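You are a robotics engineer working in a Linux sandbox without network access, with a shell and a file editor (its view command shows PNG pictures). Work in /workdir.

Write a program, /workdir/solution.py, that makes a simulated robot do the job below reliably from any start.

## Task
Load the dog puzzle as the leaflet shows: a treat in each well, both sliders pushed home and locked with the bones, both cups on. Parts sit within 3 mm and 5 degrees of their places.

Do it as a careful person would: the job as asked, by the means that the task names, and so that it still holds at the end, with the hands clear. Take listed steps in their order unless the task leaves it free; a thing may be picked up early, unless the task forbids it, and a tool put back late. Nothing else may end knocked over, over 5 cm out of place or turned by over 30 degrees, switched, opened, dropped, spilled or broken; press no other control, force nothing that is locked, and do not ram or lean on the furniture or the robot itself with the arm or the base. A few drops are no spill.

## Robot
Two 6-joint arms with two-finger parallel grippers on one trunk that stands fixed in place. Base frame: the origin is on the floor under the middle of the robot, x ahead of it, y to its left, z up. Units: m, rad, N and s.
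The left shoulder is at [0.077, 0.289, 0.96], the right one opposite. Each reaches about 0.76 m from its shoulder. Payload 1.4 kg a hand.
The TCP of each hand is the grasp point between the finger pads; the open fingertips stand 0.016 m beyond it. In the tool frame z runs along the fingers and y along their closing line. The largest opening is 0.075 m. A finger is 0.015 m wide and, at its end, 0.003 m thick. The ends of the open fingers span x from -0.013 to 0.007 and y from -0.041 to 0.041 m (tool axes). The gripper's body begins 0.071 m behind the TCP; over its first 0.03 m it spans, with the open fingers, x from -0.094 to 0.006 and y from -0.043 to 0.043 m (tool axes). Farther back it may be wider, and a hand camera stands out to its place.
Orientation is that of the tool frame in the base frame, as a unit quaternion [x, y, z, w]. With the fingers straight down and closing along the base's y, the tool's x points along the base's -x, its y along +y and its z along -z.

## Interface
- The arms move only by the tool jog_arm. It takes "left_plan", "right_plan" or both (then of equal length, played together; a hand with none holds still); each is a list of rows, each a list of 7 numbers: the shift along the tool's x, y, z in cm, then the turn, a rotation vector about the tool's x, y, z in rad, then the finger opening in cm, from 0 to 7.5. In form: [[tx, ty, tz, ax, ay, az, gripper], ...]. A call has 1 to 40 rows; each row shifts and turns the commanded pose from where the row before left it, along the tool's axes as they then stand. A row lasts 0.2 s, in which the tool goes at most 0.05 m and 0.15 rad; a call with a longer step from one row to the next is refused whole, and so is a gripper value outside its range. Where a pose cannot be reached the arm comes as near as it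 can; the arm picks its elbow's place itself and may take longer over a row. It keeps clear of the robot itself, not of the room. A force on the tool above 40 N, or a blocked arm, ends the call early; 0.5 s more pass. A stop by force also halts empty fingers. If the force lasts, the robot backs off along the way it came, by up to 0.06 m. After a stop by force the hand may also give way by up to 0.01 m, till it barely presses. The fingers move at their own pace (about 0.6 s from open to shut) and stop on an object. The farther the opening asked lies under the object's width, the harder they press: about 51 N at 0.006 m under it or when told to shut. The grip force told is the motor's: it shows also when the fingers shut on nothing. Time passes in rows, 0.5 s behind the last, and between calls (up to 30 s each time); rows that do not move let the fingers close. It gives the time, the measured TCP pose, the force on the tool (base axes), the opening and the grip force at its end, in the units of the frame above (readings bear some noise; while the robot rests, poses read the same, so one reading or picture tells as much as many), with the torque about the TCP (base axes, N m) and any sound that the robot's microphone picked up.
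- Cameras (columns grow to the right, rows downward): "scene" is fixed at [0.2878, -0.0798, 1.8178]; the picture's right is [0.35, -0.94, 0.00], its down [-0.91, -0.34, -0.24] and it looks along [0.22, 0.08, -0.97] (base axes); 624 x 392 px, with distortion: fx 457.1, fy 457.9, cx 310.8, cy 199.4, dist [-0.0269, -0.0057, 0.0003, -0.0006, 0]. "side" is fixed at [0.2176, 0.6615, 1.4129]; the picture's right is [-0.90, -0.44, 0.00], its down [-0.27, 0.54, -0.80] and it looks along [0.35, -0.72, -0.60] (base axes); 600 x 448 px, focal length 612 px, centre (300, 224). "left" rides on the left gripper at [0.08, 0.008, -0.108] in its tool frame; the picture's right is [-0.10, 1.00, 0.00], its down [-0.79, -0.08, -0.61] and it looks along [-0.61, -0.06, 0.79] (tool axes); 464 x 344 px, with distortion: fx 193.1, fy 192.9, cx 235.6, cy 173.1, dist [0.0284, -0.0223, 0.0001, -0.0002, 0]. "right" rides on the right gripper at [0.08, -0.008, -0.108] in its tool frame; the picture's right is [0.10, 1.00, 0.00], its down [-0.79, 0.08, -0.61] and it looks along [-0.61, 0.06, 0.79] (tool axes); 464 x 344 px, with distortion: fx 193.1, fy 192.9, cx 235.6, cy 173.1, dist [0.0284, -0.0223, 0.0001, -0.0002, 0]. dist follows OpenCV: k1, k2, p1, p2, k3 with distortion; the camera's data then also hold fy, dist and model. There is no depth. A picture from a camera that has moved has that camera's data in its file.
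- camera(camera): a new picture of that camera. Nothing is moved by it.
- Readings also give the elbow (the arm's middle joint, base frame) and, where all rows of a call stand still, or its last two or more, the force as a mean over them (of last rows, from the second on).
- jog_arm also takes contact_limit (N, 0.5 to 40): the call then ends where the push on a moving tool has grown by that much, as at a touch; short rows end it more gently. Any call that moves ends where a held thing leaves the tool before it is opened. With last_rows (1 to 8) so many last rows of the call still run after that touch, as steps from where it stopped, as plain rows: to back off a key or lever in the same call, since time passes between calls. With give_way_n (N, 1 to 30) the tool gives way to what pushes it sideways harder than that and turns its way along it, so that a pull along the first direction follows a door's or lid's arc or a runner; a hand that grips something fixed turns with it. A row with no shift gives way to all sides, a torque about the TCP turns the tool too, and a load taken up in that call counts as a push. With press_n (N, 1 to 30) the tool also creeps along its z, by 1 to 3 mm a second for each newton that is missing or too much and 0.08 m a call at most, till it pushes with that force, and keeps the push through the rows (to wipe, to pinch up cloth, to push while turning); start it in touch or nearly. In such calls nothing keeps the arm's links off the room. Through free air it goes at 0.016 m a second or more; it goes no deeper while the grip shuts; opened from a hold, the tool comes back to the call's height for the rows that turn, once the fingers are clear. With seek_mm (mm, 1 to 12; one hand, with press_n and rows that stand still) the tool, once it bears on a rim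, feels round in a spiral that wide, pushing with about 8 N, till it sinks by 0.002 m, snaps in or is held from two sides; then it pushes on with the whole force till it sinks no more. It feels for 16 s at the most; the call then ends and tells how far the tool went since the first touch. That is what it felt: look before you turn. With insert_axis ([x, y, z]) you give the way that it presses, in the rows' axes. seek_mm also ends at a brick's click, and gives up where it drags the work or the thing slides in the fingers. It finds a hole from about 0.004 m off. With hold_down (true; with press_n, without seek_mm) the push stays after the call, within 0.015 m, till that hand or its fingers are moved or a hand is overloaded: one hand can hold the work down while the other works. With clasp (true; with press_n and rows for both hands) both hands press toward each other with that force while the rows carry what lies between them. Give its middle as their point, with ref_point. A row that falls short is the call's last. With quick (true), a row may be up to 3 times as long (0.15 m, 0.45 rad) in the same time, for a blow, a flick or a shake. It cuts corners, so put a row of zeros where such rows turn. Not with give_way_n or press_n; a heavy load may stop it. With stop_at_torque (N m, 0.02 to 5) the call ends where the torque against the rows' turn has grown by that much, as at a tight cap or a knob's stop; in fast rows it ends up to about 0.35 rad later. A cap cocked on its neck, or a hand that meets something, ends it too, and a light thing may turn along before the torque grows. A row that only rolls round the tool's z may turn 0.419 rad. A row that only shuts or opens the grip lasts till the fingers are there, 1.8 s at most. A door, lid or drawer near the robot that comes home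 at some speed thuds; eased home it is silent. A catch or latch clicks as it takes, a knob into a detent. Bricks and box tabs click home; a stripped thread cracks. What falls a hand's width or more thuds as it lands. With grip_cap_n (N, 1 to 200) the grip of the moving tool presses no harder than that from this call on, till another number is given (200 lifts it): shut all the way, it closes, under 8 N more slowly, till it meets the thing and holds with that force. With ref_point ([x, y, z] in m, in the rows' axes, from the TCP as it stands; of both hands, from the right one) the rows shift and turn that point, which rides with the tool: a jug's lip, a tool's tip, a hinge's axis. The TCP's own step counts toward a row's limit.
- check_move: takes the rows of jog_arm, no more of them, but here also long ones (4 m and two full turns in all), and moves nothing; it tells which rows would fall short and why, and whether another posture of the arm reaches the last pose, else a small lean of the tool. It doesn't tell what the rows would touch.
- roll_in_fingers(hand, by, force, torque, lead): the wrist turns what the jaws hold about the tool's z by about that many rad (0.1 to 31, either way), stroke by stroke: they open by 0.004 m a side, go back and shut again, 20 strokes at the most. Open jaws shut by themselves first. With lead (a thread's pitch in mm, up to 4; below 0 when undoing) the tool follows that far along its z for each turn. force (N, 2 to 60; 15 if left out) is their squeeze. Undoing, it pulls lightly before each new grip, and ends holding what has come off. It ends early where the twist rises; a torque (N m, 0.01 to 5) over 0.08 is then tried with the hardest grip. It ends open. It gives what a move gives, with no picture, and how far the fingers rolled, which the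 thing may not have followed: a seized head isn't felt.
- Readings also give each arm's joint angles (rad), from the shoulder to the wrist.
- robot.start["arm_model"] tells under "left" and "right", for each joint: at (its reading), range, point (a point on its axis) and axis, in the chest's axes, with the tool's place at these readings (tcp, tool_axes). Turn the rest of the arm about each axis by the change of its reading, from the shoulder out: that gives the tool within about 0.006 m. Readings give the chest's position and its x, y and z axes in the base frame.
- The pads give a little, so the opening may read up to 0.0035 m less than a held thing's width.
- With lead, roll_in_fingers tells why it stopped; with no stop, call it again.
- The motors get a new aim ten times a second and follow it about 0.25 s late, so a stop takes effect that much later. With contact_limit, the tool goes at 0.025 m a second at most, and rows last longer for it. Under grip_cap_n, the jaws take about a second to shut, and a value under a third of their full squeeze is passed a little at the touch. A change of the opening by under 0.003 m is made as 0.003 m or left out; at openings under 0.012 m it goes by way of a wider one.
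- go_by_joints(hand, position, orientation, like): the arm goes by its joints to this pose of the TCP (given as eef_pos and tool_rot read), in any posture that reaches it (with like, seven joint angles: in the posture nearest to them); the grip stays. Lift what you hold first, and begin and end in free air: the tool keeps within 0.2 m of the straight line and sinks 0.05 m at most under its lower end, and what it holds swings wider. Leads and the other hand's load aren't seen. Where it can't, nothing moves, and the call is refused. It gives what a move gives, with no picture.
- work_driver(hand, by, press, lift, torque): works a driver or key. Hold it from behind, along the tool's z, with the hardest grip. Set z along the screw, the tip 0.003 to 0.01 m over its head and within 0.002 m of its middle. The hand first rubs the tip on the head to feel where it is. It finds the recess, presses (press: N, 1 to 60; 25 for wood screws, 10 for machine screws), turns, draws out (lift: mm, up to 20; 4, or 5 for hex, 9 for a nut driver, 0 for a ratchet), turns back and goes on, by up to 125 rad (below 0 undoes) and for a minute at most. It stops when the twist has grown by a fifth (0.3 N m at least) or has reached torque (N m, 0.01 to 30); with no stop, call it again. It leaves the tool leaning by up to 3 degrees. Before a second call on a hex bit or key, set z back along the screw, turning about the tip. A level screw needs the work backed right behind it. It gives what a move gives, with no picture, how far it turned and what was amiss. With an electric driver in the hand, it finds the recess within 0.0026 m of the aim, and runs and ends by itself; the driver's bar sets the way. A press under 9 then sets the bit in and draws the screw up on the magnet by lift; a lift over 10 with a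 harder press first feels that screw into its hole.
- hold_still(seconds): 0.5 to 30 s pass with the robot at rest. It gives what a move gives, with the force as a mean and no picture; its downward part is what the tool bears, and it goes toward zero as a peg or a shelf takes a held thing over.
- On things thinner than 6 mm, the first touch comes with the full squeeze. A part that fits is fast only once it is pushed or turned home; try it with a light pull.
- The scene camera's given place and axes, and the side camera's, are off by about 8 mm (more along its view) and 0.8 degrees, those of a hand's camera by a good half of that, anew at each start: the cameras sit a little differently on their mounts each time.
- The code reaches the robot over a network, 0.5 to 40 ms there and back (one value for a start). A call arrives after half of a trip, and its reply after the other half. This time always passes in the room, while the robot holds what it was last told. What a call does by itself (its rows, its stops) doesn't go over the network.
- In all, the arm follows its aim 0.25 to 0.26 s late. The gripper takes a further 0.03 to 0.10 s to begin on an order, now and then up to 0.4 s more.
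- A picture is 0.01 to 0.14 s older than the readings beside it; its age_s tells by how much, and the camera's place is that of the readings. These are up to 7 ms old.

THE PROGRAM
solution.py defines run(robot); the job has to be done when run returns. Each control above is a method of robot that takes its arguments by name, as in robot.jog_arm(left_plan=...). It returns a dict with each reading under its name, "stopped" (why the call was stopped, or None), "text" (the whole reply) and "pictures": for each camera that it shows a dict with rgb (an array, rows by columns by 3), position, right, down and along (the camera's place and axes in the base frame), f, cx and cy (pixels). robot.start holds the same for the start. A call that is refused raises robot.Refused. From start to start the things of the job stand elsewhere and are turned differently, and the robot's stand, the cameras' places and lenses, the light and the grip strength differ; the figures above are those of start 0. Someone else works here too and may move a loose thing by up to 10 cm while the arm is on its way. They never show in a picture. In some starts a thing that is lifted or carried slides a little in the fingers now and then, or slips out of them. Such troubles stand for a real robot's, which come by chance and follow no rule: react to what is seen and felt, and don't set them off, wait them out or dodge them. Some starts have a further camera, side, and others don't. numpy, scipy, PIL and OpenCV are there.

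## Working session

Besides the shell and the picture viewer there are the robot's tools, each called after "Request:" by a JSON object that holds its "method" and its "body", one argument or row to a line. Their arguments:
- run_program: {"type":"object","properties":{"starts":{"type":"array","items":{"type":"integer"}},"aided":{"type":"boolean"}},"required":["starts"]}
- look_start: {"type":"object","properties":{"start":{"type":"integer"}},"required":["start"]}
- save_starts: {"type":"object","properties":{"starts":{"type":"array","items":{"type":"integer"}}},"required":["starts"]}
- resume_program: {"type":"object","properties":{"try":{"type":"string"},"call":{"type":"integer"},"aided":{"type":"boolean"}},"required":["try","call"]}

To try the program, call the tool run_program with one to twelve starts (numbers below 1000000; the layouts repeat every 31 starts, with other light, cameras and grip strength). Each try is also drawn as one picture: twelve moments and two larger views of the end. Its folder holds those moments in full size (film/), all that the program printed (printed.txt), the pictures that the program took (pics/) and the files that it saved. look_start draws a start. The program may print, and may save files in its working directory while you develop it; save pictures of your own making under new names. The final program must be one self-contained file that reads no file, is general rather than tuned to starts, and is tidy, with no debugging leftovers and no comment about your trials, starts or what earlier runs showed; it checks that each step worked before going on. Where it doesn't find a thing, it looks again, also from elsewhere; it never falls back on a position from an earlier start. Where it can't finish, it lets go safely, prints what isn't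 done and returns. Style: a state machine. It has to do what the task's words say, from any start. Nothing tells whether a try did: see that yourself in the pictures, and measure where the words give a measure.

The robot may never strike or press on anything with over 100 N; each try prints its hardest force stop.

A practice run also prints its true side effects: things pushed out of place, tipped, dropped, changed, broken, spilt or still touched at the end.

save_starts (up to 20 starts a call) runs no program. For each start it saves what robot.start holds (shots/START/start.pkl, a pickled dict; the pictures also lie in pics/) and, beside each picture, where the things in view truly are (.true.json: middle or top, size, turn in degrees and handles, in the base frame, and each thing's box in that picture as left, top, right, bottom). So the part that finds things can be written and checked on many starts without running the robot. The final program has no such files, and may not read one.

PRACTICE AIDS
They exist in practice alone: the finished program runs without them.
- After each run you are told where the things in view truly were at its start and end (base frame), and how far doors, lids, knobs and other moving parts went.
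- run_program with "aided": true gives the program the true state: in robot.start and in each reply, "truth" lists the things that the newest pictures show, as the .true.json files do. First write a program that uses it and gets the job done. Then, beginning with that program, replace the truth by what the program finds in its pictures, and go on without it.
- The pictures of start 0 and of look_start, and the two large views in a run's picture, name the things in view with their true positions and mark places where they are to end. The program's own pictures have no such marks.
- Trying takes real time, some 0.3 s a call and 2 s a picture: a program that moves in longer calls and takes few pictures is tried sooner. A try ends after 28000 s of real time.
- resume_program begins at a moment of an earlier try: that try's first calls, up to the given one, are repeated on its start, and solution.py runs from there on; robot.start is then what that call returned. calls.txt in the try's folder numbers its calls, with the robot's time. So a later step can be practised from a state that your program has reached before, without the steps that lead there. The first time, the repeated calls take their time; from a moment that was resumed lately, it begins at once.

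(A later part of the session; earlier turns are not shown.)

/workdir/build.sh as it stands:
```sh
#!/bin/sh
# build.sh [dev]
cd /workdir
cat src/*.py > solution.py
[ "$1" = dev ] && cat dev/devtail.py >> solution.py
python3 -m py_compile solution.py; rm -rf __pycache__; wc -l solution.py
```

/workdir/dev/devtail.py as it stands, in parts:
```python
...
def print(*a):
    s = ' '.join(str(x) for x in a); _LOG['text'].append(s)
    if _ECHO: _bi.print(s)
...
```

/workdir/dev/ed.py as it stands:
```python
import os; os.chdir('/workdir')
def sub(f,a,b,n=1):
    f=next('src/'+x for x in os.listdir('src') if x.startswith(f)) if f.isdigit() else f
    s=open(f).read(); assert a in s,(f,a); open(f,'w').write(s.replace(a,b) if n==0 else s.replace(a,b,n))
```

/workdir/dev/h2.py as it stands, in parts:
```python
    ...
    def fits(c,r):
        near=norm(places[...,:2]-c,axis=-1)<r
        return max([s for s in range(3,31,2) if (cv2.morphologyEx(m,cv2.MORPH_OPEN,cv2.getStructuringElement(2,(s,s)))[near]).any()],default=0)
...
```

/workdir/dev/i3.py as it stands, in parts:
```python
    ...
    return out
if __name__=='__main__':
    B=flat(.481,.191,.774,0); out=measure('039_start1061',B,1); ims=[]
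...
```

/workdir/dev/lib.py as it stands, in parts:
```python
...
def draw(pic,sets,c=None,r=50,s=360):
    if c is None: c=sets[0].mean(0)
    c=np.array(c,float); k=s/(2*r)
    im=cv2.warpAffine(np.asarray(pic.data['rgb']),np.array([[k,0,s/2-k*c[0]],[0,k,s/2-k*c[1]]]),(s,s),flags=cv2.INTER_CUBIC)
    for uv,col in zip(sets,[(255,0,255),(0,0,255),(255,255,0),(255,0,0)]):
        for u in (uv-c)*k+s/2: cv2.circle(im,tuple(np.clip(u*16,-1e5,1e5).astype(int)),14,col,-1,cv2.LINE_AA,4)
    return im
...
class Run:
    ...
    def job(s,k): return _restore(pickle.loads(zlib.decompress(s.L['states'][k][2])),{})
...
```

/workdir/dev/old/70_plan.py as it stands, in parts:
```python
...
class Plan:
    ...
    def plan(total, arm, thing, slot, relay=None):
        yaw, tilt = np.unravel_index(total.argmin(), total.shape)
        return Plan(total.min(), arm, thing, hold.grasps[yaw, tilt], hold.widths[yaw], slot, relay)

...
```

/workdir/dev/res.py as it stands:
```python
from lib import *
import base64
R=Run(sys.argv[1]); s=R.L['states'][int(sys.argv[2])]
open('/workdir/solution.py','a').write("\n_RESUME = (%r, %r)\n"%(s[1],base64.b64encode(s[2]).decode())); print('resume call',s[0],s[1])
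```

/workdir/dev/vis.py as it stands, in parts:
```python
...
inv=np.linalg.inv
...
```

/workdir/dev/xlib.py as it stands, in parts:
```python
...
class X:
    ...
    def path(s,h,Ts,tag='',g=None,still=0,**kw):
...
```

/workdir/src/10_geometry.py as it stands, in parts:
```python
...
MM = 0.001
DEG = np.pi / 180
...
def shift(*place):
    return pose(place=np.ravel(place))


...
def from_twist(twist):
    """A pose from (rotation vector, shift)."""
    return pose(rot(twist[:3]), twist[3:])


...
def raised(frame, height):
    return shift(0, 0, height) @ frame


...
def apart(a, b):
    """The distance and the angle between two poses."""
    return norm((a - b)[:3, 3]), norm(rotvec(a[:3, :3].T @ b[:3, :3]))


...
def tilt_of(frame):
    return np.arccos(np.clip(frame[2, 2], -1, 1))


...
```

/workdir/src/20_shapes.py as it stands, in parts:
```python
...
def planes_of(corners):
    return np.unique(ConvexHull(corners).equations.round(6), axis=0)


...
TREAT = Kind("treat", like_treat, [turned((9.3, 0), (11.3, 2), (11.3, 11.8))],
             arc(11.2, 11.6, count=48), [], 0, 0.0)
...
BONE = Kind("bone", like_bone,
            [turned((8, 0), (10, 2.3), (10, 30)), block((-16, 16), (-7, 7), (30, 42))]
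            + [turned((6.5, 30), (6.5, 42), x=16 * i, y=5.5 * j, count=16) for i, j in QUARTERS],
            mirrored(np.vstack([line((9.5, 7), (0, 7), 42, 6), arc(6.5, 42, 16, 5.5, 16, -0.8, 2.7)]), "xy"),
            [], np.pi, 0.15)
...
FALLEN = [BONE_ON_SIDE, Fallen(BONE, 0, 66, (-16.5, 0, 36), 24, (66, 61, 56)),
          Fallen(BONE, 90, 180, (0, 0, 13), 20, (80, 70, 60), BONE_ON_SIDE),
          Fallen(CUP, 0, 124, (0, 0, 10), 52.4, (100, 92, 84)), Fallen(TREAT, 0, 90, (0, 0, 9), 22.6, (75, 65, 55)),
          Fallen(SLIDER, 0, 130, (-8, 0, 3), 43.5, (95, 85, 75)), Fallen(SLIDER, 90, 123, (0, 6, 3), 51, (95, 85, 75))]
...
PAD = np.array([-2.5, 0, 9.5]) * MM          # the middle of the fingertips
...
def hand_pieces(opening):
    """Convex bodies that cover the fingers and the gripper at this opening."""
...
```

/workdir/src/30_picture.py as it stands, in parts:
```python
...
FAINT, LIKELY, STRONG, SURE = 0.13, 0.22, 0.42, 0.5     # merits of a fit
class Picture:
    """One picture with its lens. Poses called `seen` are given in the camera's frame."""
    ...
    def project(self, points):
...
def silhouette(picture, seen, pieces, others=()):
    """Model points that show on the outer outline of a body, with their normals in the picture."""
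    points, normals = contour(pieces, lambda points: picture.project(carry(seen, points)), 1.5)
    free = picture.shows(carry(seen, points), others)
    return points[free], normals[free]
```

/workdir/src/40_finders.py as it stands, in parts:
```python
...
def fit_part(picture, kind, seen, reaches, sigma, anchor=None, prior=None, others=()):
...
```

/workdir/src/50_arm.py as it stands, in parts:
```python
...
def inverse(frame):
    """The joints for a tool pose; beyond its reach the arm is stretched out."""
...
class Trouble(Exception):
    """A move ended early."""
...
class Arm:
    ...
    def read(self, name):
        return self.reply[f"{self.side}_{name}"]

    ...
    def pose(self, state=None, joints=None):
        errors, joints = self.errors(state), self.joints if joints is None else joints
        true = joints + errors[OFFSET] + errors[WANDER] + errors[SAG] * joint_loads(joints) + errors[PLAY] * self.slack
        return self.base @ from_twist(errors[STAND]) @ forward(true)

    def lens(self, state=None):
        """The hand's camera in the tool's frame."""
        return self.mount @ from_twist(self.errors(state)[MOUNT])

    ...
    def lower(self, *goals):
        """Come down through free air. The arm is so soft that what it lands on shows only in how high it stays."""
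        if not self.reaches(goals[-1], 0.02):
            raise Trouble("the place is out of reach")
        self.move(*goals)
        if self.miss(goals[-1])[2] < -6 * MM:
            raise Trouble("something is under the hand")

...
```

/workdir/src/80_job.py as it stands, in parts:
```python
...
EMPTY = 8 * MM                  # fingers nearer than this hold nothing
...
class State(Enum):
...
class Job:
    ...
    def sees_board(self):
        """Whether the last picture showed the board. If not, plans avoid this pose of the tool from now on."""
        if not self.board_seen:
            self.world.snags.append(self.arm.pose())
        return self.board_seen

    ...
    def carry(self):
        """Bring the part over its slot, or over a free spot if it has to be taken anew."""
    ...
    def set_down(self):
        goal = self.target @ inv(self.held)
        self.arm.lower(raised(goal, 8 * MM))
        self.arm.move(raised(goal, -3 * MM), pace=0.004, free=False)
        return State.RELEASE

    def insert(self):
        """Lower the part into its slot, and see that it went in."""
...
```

View /workdir/v/a.png

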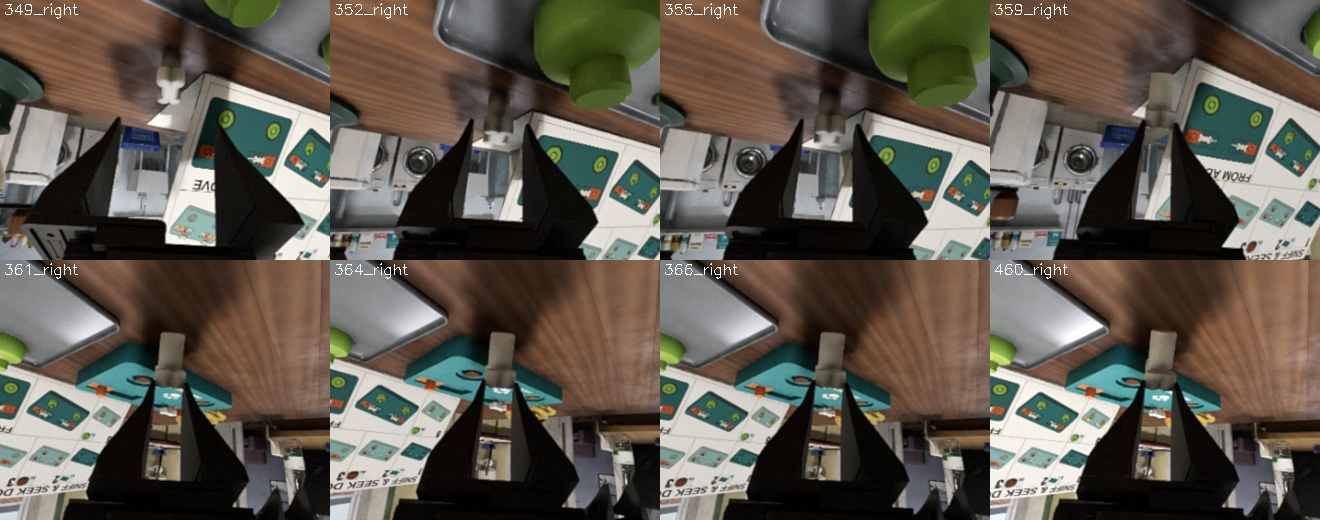

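```bash
cd /workdir; sed -n '318,338p' runs/040_start1067/calls.txt | tr '\n' ';'; echo; python3 - <<'E'
import glob,os
calls=[l.split() for l in open('/workdir/runs/040_start1067/calls.txt') if l[0].isdigit()]
cam=[c[0] for c in calls if c[-1]=='camera']
fs=sorted(int(os.path.basename(f).split('_')[0]) for f in glob.glob('/workdir/runs/040_start1067/pics/*.png') if not os.path.basename(f).startswith('000'))
print([(f,c) for f,c in zip(fs[-len(cam):],cam) if 355<=f<=366])
E
cat > solution.py <<'E'
def run(robot):
    s = robot.start
    print(s.get("text", "")[:900])
    print({k: v for k, v in s.items() if k.startswith("right") or k == "stopped" or "reach" in k})
E
grep -n "JOINT_LOW\|JOINT_HIGH\|STRETCHED =\|STRAIGHT =" src/50_arm.py | head -5
```

```text
318 636.1 s camera;319 639.8 s jog_arm;320 642.4 s jog_arm;321 642.4 s camera;322 644.8 s jog_arm;323 644.8 s camera;324 647.9 s jog_arm;325 650.4 s jog_arm;326 650.4 s camera;327 653.0 s jog_arm;328 653.0 s camera;329 656.8 s jog_arm;330 659.3 s jog_arm;331 659.3 s camera;332 661.9 s jog_arm;333 661.9 s camera;334 665.0 s jog_arm;335 667.6 s jog_arm;336 667.6 s camera;337 669.9 s jog_arm;338 669.9 s camera;
[(355, '312'), (359, '316'), (361, '318'), (364, '321'), (366, '323')]
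8:JOINT_LOW = np.array([-1.8, -1.535, 0.35, -1.535, -1.535, -2.059])
9:JOINT_HIGH = np.array([1.8, 2.059, 3.05, 1.535, 1.535, 2.059])
10:STRETCHED = 1.0     # with its elbow straighter than this, an arm is moved slowly and given time to come to rest
11:STRAIGHT = 0.75     # and with it straighter than this, the elbow may stick and friction reads as a great force
44:    return np.minimum(joints - JOINT_LOW, JOINT_HIGH - joints).min(-1)
```

Request:
{"method": "resume_program", "body": {
  "try": "040_start1067",
  "call": 319
}}

```text
start 1067: the program ran to its end; ended at 640 s after 0 calls; force stops 0; side effects: dp bone1 is still touched; picture: runs/041_start1067/film.png
truly, at the start (base frame, m): dog puzzle board middle [0.48, 0.185, 0.757], turned -82.0 degrees; liver treat middle [0.413, -0.047, 0.75], turned 179.0 degrees; liver treat middle [0.431, -0.104, 0.75], turned -90.0 degrees; liver treat middle [0.431, -0.156, 0.75], turned -90.0 degrees; liver treat middle [0.416, -0.21, 0.75], turned -62.0 degrees; puzzle slider middle [0.499, -0.062, 0.757], turned -90.0 degrees; puzzle cup middle [0.571, -0.07, 0.766], turned -90.0 degrees; locking bone middle [0.487, -0.13, 0.765], turned -90.0 degrees; puzzle slider middle [0.499, -0.198, 0.757], turned -90.0 degrees; puzzle cup middle [0.571, -0.19, 0.766], turned -90.0 degrees; locking bone middle [0.671, -0.185, 0.761], turned 23.0 degrees; puzzle parts tray middle [0.505, -0.13, 0.746], turned -90.0 degrees
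truly, at the end (base frame, m): dog puzzle board middle [0.48, 0.185, 0.757], turned -82.0 degrees; liver treat middle [0.42, 0.266, 0.766], turned 177.0 degrees; liver treat middle [0.508, 0.302, 0.755], turned -42.0 degrees; liver treat middle [0.446, 0.091, 0.766], turned -62.0 degrees; liver treat middle [0.543, 0.082, 0.755], turned 13.0 degrees; puzzle slider middle [0.542, 0.08, 0.777], turned -82.0 degrees; puzzle cup middle [0.571, -0.07, 0.766], turned -90.0 degrees; locking bone middle [0.516, 0.265, 0.77], turned -81.0 degrees; puzzle slider middle [0.51, 0.304, 0.777], turned 98.0 degrees; puzzle cup middle [0.571, -0.19, 0.766], turned -90.0 degrees; locking bone middle [0.322, -0.002, 0.763], turned 50.0 degrees; puzzle parts tray middle [0.505, -0.13, 0.746], turned -90.0 degrees; small yellow t-shirt middle [0.562, 0.541, 0.774], its own corners (two of the hem, then the upper outer ends) [[0.562, 0.472, 0.742], [0.562, 0.529, 0.741], [0.656, 0.57, 0.741], [0.48, 0.482, 0.745]], the middle of its top edge [0.567, 0.632, 0.741], 21% lying open
clock: 639.8
left_eef_pos: [0.282, 0.4378, 0.9596]
left_tool_rot: [-0.269, 0.96, 0.022, 0.068]
left_force: [0.5, 0.5, 0.5]
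left_moment: [0.05, -0.02, 0.0]
left_opening: 0.075
left_gripper_force: 0.0
left_joint angles: [-0.552, -0.003, 0.0, 1.895, 1.107, 1.574, -0.005]
left_elbow: [0.076, 0.3099, 1.224]
right_eef_pos: [0.3088, -0.003, 0.8075]
right_tool_rot: [-0.396, 0.856, 0.146, 0.299]
right_force: [0.2, -0.5, 4.3]
right_moment: [-0.08, 0.08, 0.04]
right_opening: 0.0221
right_gripper_force: 27.5
right_joint angles: [0.867, 0.321, 0.0, 2.334, -0.19, 1.559, 0.005]
right_elbow: [0.1269, -0.2209, 1.2111]
right joints allow a turn about the tool's z of: [0.698, -2.094]
chest position: [0.0001, -0.0002, 0.96]
chest axes: [[1.0, 0.0, 0.0], [0.0, 1.0, 0.0], [0.0, 0.0, 1.0]]
{'stopped': None, 'right_eef_pos': [0.3088, -0.003, 0.8075], 'right_tool_rot': [-0.396, 0.856, 0.146, 0.299], 'right_force': [0.2, -0.5, 4.3], 'right_moment': [-0.08, 0.08, 0.04], 'right_opening': 0.0221, 'right_gripper_force': 27.5, 'right_joint angles': [0.867, 0.321, 0.0, 2.334, -0.19, 1.559, 0.005], 'right_elbow': [0.1269, -0.2209, 1.2111], "right joints allow a turn about the tool's z of": [0.698, -2.094]}
```

```bash
cd /workdir; cat > solution.py <<'E'
def run(robot):
    o = robot.camera(camera="right")
    print([t for t in o["truth"] if "bone" in t["name"]], o["pictures"]["right"]["position"])
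E
```

```text
(no output)
```

Request:
{"method": "resume_program", "body": {
  "try": "040_start1067",
  "call": 318,
  "aided": true
}}

```text
start 1067: the program ran to its end; ended at 636 s after 1 calls; force stops 0; side effects: dp bone1 is still touched; picture: runs/042_start1067/film.png
truly, at the start (base frame, m): dog puzzle board middle [0.48, 0.185, 0.757], turned -82.0 degrees; liver treat middle [0.413, -0.047, 0.75], turned 179.0 degrees; liver treat middle [0.431, -0.104, 0.75], turned -90.0 degrees; liver treat middle [0.431, -0.156, 0.75], turned -90.0 degrees; liver treat middle [0.416, -0.21, 0.75], turned -62.0 degrees; puzzle slider middle [0.499, -0.062, 0.757], turned -90.0 degrees; puzzle cup middle [0.571, -0.07, 0.766], turned -90.0 degrees; locking bone middle [0.487, -0.13, 0.765], turned -90.0 degrees; puzzle slider middle [0.499, -0.198, 0.757], turned -90.0 degrees; puzzle cup middle [0.571, -0.19, 0.766], turned -90.0 degrees; locking bone middle [0.671, -0.185, 0.761], turned 23.0 degrees; puzzle parts tray middle [0.505, -0.13, 0.746], turned -90.0 degrees
truly, at the end (base frame, m): dog puzzle board middle [0.48, 0.185, 0.757], turned -82.0 degrees; liver treat middle [0.42, 0.266, 0.766], turned 177.0 degrees; liver treat middle [0.508, 0.302, 0.755], turned -42.0 degrees; liver treat middle [0.446, 0.091, 0.766], turned -62.0 degrees; liver treat middle [0.543, 0.082, 0.755], turned 13.0 degrees; puzzle slider middle [0.542, 0.08, 0.777], turned -82.0 degrees; puzzle cup middle [0.571, -0.07, 0.766], turned -90.0 degrees; locking bone middle [0.516, 0.265, 0.77], turned -81.0 degrees; puzzle slider middle [0.51, 0.304, 0.777], turned 98.0 degrees; puzzle cup middle [0.571, -0.19, 0.766], turned -90.0 degrees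; locking bone middle [0.317, -0.009, 0.811], turned 50.0 degrees; puzzle parts tray middle [0.505, -0.13, 0.746], turned -90.0 degrees; small yellow t-shirt middle [0.562, 0.541, 0.774], its own corners (two of the hem, then the upper outer ends) [[0.562, 0.472, 0.742], [0.562, 0.529, 0.741], [0.656, 0.57, 0.741], [0.48, 0.482, 0.745]], the middle of its top edge [0.567, 0.632, 0.741], 21% lying open
[{'name': 'locking bone', 'centre': [0.516, 0.265, 0.77], 'size': [0.044, 0.023, 0.042], 'yaw': -81.0, 'tilt': 0, 'foot_top_z': [0.749, 0.791]}, {'name': 'locking bone', 'centre': [0.317, -0.009, 0.811], 'size': [0.044, 0.023, 0.042], 'yaw': 50.0, 'tilt': 31, 'foot_top_z': [0.782, 0.841]}] [ 0.2279 -0.1124  0.8953]
```

```bash
cd /workdir; ./build.sh dev
```

```text
2374 solution.py
```

Request:
{"method": "run_program", "body": {
  "starts": [1067],
  "aided": true
}}

```text
start 1067: the program ran to its end; ended at 808 s after 397 calls; force stops 0; side effects: none; picture: runs/043_start1067/film.png
truly, at the start (base frame, m): dog puzzle board middle [0.48, 0.185, 0.757], turned -82.0 degrees; liver treat middle [0.413, -0.047, 0.75], turned 179.0 degrees; liver treat middle [0.431, -0.104, 0.75], turned -90.0 degrees; liver treat middle [0.431, -0.156, 0.75], turned -90.0 degrees; liver treat middle [0.416, -0.21, 0.75], turned -62.0 degrees; puzzle slider middle [0.499, -0.062, 0.757], turned -90.0 degrees; puzzle cup middle [0.571, -0.07, 0.766], turned -90.0 degrees; locking bone middle [0.487, -0.13, 0.765], turned -90.0 degrees; puzzle slider middle [0.499, -0.198, 0.757], turned -90.0 degrees; puzzle cup middle [0.571, -0.19, 0.766], turned -90.0 degrees; locking bone middle [0.671, -0.185, 0.761], turned 23.0 degrees; puzzle parts tray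 middle [0.505, -0.13, 0.746], turned -90.0 degrees
truly, at the end (base frame, m): dog puzzle board middle [0.48, 0.185, 0.757], turned -82.0 degrees; liver treat middle [0.509, 0.302, 0.755], turned 177.0 degrees; liver treat middle [0.544, 0.08, 0.755], turned -65.0 degrees; liver treat middle [0.42, 0.266, 0.766], turned -161.0 degrees; liver treat middle [0.447, 0.091, 0.766], turned -24.0 degrees; puzzle slider middle [0.542, 0.08, 0.777], turned -82.0 degrees; puzzle cup middle [0.421, 0.267, 0.79], turned -42.0 degrees; locking bone middle [0.515, 0.265, 0.77], turned -81.0 degrees; puzzle slider middle [0.51, 0.304, 0.777], turned 98.0 degrees; puzzle cup middle [0.445, 0.092, 0.79], turned -52.0 degrees; locking bone middle [0.536, 0.12, 0.77], turned 99.0 degrees; small yellow t-shirt middle [0.562, 0.541, 0.774], its own corners (two of the hem, then the upper outer ends) [[0.562, 0.472, 0.742], [0.562, 0.529, 0.741], [0.656, 0.57, 0.741], [0.48, 0.482, 0.745]], the middle of its top edge [0.567, 0.632, 0.741], 21% lying open; puzzle parts tray middle [0.505, -0.13, 0.746], turned -90.0 degrees
grasp ended early: the treat is not between the fingers
The puzzle is loaded.
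END truth OK t1 t3 t1 t3 s1/0 s1/0 b1/1 b1/1 c2/0 c1/0
END cpu 52s clock 807.7 calls 397 pics 115
```

```bash
cd /workdir; grep -n "inslot.*treat\|CENTRE" runs/043_start1067/log.txt | cut -c1-130; cd dev; cat > i4.py <<'E'
from lib import *
import json
R=Run('043_start1067')
k=next(k for k,s in enumerate(R.L['states']) if s[1]=='lift' and (j:=R.job(k)).plan.thing.kind is BONE and j.plan.thing.pose[0,3]>.65)
def load(n):
    f=f'/workdir/runs/040_start1067/pics/{n}_right.png'
    d=json.load(open(f[:-3]+'json')); d['rgb']=cv2.imread(f)[...,::-1].copy(); p=Picture(d); j=R.job(k); a=j.arms[1]
    a.joints=inverse(inv(a.base)@p.told@inv(a.mount)); p.camera=a.pose()@a.lens(); p.blockers=[planes_of(x)@a.lens() for x in hand_pieces(.0221)]
    return p,j,a
if __name__=='__main__':
  ims=[]
  for n in (359,361,364):
    p,j,a=load(n); lens=a.lens(); anchor=inv(lens)@shift(PAD); out=[]; fits=[]
    if n==359: print('w',j.plan.width,'tool z',a.pose()[:3,2],'dev tool z',(j.plan.thing.pose@j.plan.grasp)[:3,2])
    for ang in (0,.2,.4,.6,.8,-.2,-.4,-.6):
        g=anchor@from_twist(np.array([0,ang,0,0,0,0]))@shift(-PAD)@j.taken
        f=fit_part(p,BONE,g,(5,3,2,2),np.repeat([DEG,MM],3)*((.3,.7,.3,.7,.5,.5) if ang==0 else (1,4,.5,2,.7,1.5)),anchor); fits.append(f)
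        out.append(f'{ang}: m{f.merit:.2f} s{f.share:.2f} tilt{tilt_of(p.camera@f.seen)/DEG:.0f}')
    print(n,' | '.join(out))
    for f in (fits[0],max(fits[1:],key=lambda f:f.merit)):
        im=draw(p,[p.project(carry(f.seen,silhouette(p,f.seen,BONE.pieces)[0]))],(240,140),45,240); ims.append((255*(im/255)**.6).astype(np.uint8))
  cv2.imwrite('/workdir/v/a.png',np.hstack(ims)[...,::-1])
E
python3 i4.py; python3 - <<'E'
import sys; sys.path.insert(0,'/workdir/dev')
from lib import *
R=Run('043_start1067'); last={}
for i,(n,k,o) in enumerate(R.calls):
    for t in o.get('truth') or []:
        if 'treat' in t['name'] and t['centre'][1]>.05 and t['centre'][2]<.77:
            key=(round(t['centre'][0]*20),round(t['centre'][1]*10)); v=(t['centre'],t['tilt'])
            if last.get(key)!=v: print(i,v,end='; '); last[key]=v
E
```

```text
69:    inslot left treat in channel well m0.73 [ 0.  -0.   0.   1.5 -0.5 -0. ] seats True slant 18
114:    inslot right treat in channel well m0.81 [ 0.   0.  -0.  -1.9 -3.6 -0. ] seats True slant 5
115:[21] call 80 t=175 CENTRE
125:    inslot right treat in channel well m0.88 [ 0.   0.   0.   1.1  1.2 -0. ] seats True slant 6
199:    inslot left treat in cup well m0.74 [ 0.  -0.   0.  -0.8 -0.3 -0. ] seats True slant 5
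236:    inslot right treat in cup well m0.68 [ 0.  -0.  -0.  -0.3  0.9 -0. ] seats True slant 8
w 0.024 tool z [ 0.52  0.23 -0.82] dev tool z [ 0.53  0.23 -0.82]
359 0: m0.01 s0.47 tilt1 | 0.2: m0.13 s0.54 tilt16 | 0.4: m0.14 s0.64 tilt22 | 0.6: m0.13 s0.64 tilt32 | 0.8: m0.20 s0.58 tilt47 | -0.2: m0.08 s0.53 tilt14 | -0.4: m0.04 s0.55 tilt24 | -0.6: m0.01 s0.54 tilt37
361 0: m-0.01 s0.24 tilt0 | 0.2: m0.12 s0.45 tilt11 | 0.4: m0.21 s0.59 tilt25 | 0.6: m0.24 s0.65 tilt34 | 0.8: m0.39 s0.75 tilt45 | -0.2: m0.01 s0.40 tilt10 | -0.4: m0.03 s0.33 tilt24 | -0.6: m0.02 s0.30 tilt33
364 0: m-0.00 s0.32 tilt2 | 0.2: m0.07 s0.23 tilt12 | 0.4: m0.15 s0.48 tilt24 | 0.6: m0.24 s0.51 tilt33 | 0.8: m0.45 s0.78 tilt40 | -0.2: m-0.04 s0.26 tilt13 | -0.4: m0.01 s0.31 tilt28 | -0.6: m0.04 s0.35 tilt38
51 ([0.509, 0.302, 0.755], 0); 76 ([0.538, 0.083, 0.755], 0); 84 ([0.539, 0.082, 0.755], 0); 85 ([0.542, 0.081, 0.755], 0); 86 ([0.544, 0.08, 0.755], 0); 125 ([0.42, 0.266, 0.766], 0); 145 ([0.447, 0.091, 0.766], 0); 
```

View /workdir/v/a.png

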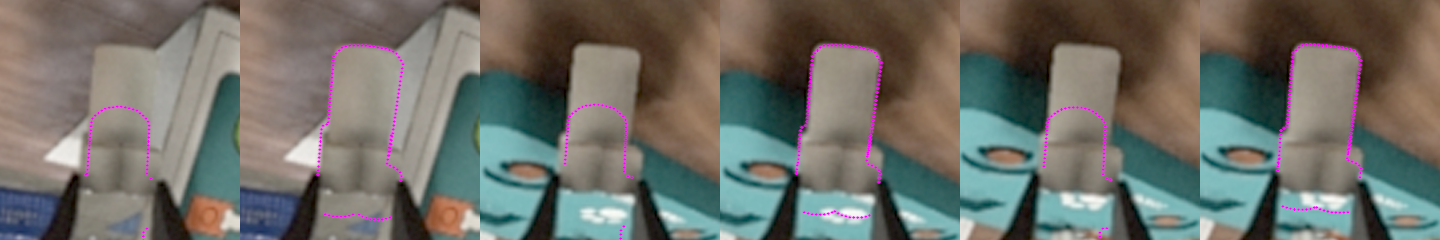

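```bash
cd /workdir; python3 - <<'E'
import glob,re,os,numpy as np,collections
M=collections.defaultdict(list); low=[]
for f in sorted(glob.glob('/workdir/runs/0*/log.txt')):
    r=f.split('/')[-2]
    if int(r[:3])<20: continue
    kind=st=None
    for l in open(f):
        if m:=re.match(r'\[(\d+)\] call \d+ t=\d+ (\w+)',l): k,st=m[1],m[2]
        if m:=re.match(r'    plan \S+ \w+ ([a-z ]+) \[',l): kind=m[1]
        if m:=re.match(r'    held (\d+) m(\S+) n(\d+)',l):
            M[kind,st].append(float(m[2]))
            if float(m[2])<=.22: low.append(f'{r[:3]}{r[9:]}[{k}]{st[:2]} {kind} {m[2]}')
for k,v in sorted(M.items()): print(k,len(v),np.percentile(v,[0,1,5,50]).round(2))
print(' | '.join(low))
E
grep -n "class Trouble" -A3 src/*.py; grep -h "ended early" runs/0[234]*/printed.txt runs/02*/log.txt | cut -c1-70 | sort | uniq -c | sort -rn | head -12
```

```text
src/50_arm.py:104:class Trouble(Exception):
src/50_arm.py-105-    """A move ended early."""
src/50_arm.py-106-
src/50_arm.py-107-
     30 grasp ended early: the treat is not between the fingers
     19 set_down ended early: something is under the hand
      6 grasp ended early: the slider is not between the fingers
      6 grasp ended early: the fallen treat is not between the fingers
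      6 grasp ended early: the cup is not between the fingers
      5 insert ended early: the slot is not under the cup
      5 insert ended early: something is under the hand
      5 grasp ended early: the bone is not between the fingers
      4 grasp ended early: something is under the hand
      4 carry ended early: stopped in row 2 (right hand): the force on the too
      3 lift ended early: the fingers are empty
      3 insert ended early: stopped in row 8 (left hand): the held thing left Traceback (most recent call last):
  File "<stdin>", line 13, in <module>
TypeError: '<' not supported between instances of 'NoneType' and 'str'
```

```bash
cd /workdir; python3 - <<'E'
import glob,re,os,numpy as np,collections
M=collections.defaultdict(list); low=[]
for f in sorted(glob.glob('/workdir/runs/0*/log.txt')):
    r=f.split('/')[-2]
    if int(r[:3])<20: continue
    kind=st='?'
    for l in open(f):
        if m:=re.match(r'\[(\d+)\] call \d+ t=\d+ (\w+)',l): k,st=m[1],m[2]
        if m:=re.match(r'    plan \S+ \w+ ([a-z ]+) \[',l): kind=m[1]
        if m:=re.match(r'    held (\d+) m(\S+) n(\d+)',l):
            M[kind].append(float(m[2]))
            if float(m[2])<=.22: low.append((r[:3]+r[9:],kind,f'{k}{st[0]}:{m[2]}'))
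for k,v in sorted(M.items()): print(k,len(v),np.percentile(v,[0,1,5,50]).round(2),'<=.22:',(np.array(v)<=.22).sum(),'<=.13:',(np.array(v)<=.13).sum())
G=collections.defaultdict(list)
for r,k,x in low:
    if k!='treat': G[r,k].append(x)
print(' | '.join(f'{r} {k} '+' '.join(v[:6]) for (r,k),v in G.items()))
E
```

```text
? 5 [0.63 0.63 0.64 0.69] <=.22: 0 <=.13: 0
bone 868 [0.21 0.28 0.34 0.55] <=.22: 1 <=.13: 0
cup 679 [0.32 0.42 0.48 0.66] <=.22: 0 <=.13: 0
fallen bone 10 [0.09 0.11 0.17 0.55] <=.22: 1 <=.13: 1
slider 588 [0.45 0.5  0.52 0.66] <=.22: 0 <=.13: 0
treat 1454 [0.   0.24 0.33 0.56] <=.22: 11 <=.13: 3
027169 bone 124L:0.21 | 0341023 fallen bone 9L:0.09
```

```bash
cd /workdir; python3 - <<'E'
import sys; sys.path.insert(0,'/workdir/dev')
from ed import sub
sub('50','''    """A move ended early."""
''','''    """A move ended early."""


class Landed(Trouble):
    """The hand, or what it holds, came down on something above its goal."""
''')
sub('50','raise Trouble("something is under the hand")','raise Landed("something is under the hand")')
sub('70','''    aside: bool = False         # whether the part is only taken out of the way
''','''    aside: bool = False         # whether the part only goes to a free spot
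    setbacks: int = 0           # how often something went wrong while it was held

    def set_back(self):
        """After a second setback the part is put down and taken anew."""
        self.setbacks += 1
        self.aside |= self.setbacks > 1
''')
sub('80','''0.4 if kind.part is TREAT else 1)
''','''0.4 if kind.part is TREAT else 1)
        elif fit.merit < FAINT and kind not in FALLEN:
            self.plan.set_back()
''')
sub('80','''        if apart(held, self.held)[1] > 6 * DEG:
''','''        if apart(held, self.held)[1] > 6 * DEG or self.plan.aside and self.slot is not None:
''')
sub('80','''    def set_down(self):
        goal = self.target @ inv(self.held)
        self.arm.lower(raised(goal, 8 * MM))
''','''    def set_down(self):
        """Lower the part till it stands. One that has had a setback may hang lower than it seems to."""
        goal = self.target @ inv(self.held)
        try:
            self.arm.lower(raised(goal, 8 * MM))
        except Landed:
            if not self.plan.setbacks:
                raise
            goal = raised(self.arm.pose(), 4 * MM)
''')
sub('80','self.plan.aside = tries % 3 == 2','self.plan.aside |= tries % 3 == 2')
sub('80','if not self.sees_board() or norm(arm.miss','if not self.board_seen or norm(arm.miss')
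sub('80','''        if self.held is not None and self.arm.read("opening") > EMPTY:
            return State.LIFT
''','''        if self.held is not None and self.arm.read("opening") > EMPTY:
            self.world.snags.append(self.arm.pose())
            self.plan.set_back()
            return State.LIFT
''')
E
./build.sh dev; cd dev; K=$(python3 -c "
from i4 import *
print(k)"); echo $K; python3 res.py 043_start1067 $K
```

```text
2394 solution.py
94
resume call 288 lift
```

Request:
{"method": "resume_program", "body": {
  "try": "040_start1067",
  "call": 315,
  "aided": true
}}

```text
start 1067: the program ran to its end; ended at 966 s after 174 calls; force stops 0; side effects: none; picture: runs/044_start1067/film.png
truly, at the start (base frame, m): dog puzzle board middle [0.48, 0.185, 0.757], turned -82.0 degrees; liver treat middle [0.413, -0.047, 0.75], turned 179.0 degrees; liver treat middle [0.431, -0.104, 0.75], turned -90.0 degrees; liver treat middle [0.431, -0.156, 0.75], turned -90.0 degrees; liver treat middle [0.416, -0.21, 0.75], turned -62.0 degrees; puzzle slider middle [0.499, -0.062, 0.757], turned -90.0 degrees; puzzle cup middle [0.571, -0.07, 0.766], turned -90.0 degrees; locking bone middle [0.487, -0.13, 0.765], turned -90.0 degrees; puzzle slider middle [0.499, -0.198, 0.757], turned -90.0 degrees; puzzle cup middle [0.571, -0.19, 0.766], turned -90.0 degrees; locking bone middle [0.671, -0.185, 0.761], turned 23.0 degrees; puzzle parts tray middle [0.505, -0.13, 0.746], turned -90.0 degrees
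truly, at the end (base frame, m): dog puzzle board middle [0.48, 0.185, 0.757], turned -82.0 degrees; liver treat middle [0.42, 0.266, 0.766], turned 177.0 degrees; liver treat middle [0.508, 0.302, 0.755], turned -42.0 degrees; liver treat middle [0.446, 0.091, 0.766], turned -62.0 degrees; liver treat middle [0.543, 0.082, 0.755], turned 13.0 degrees; puzzle slider middle [0.542, 0.08, 0.777], turned -82.0 degrees; puzzle cup middle [0.421, 0.266, 0.79], turned -1.0 degrees; locking bone middle [0.516, 0.265, 0.77], turned -81.0 degrees; puzzle slider middle [0.51, 0.304, 0.777], turned 98.0 degrees; puzzle cup middle [0.445, 0.092, 0.79], turned -59.0 degrees; locking bone middle [0.537, 0.119, 0.77], turned 98.0 degrees; small yellow t-shirt middle [0.562, 0.541, 0.774], its own corners (two of the hem, then the upper outer ends) [[0.562, 0.472, 0.742], [0.562, 0.529, 0.741], [0.656, 0.57, 0.741], [0.48, 0.482, 0.745]], the middle of its top edge [0.567, 0.632, 0.741], 21% lying open; puzzle parts tray middle [0.505, -0.13, 0.746], turned -90.0 degrees
The puzzle is loaded.
END truth OK t1 t2 t2 t2 s1/0 s1/0 b1/1 b1/0 c1/0 c1/0
END cpu 34s clock 966.0 calls 174 pics 55
```

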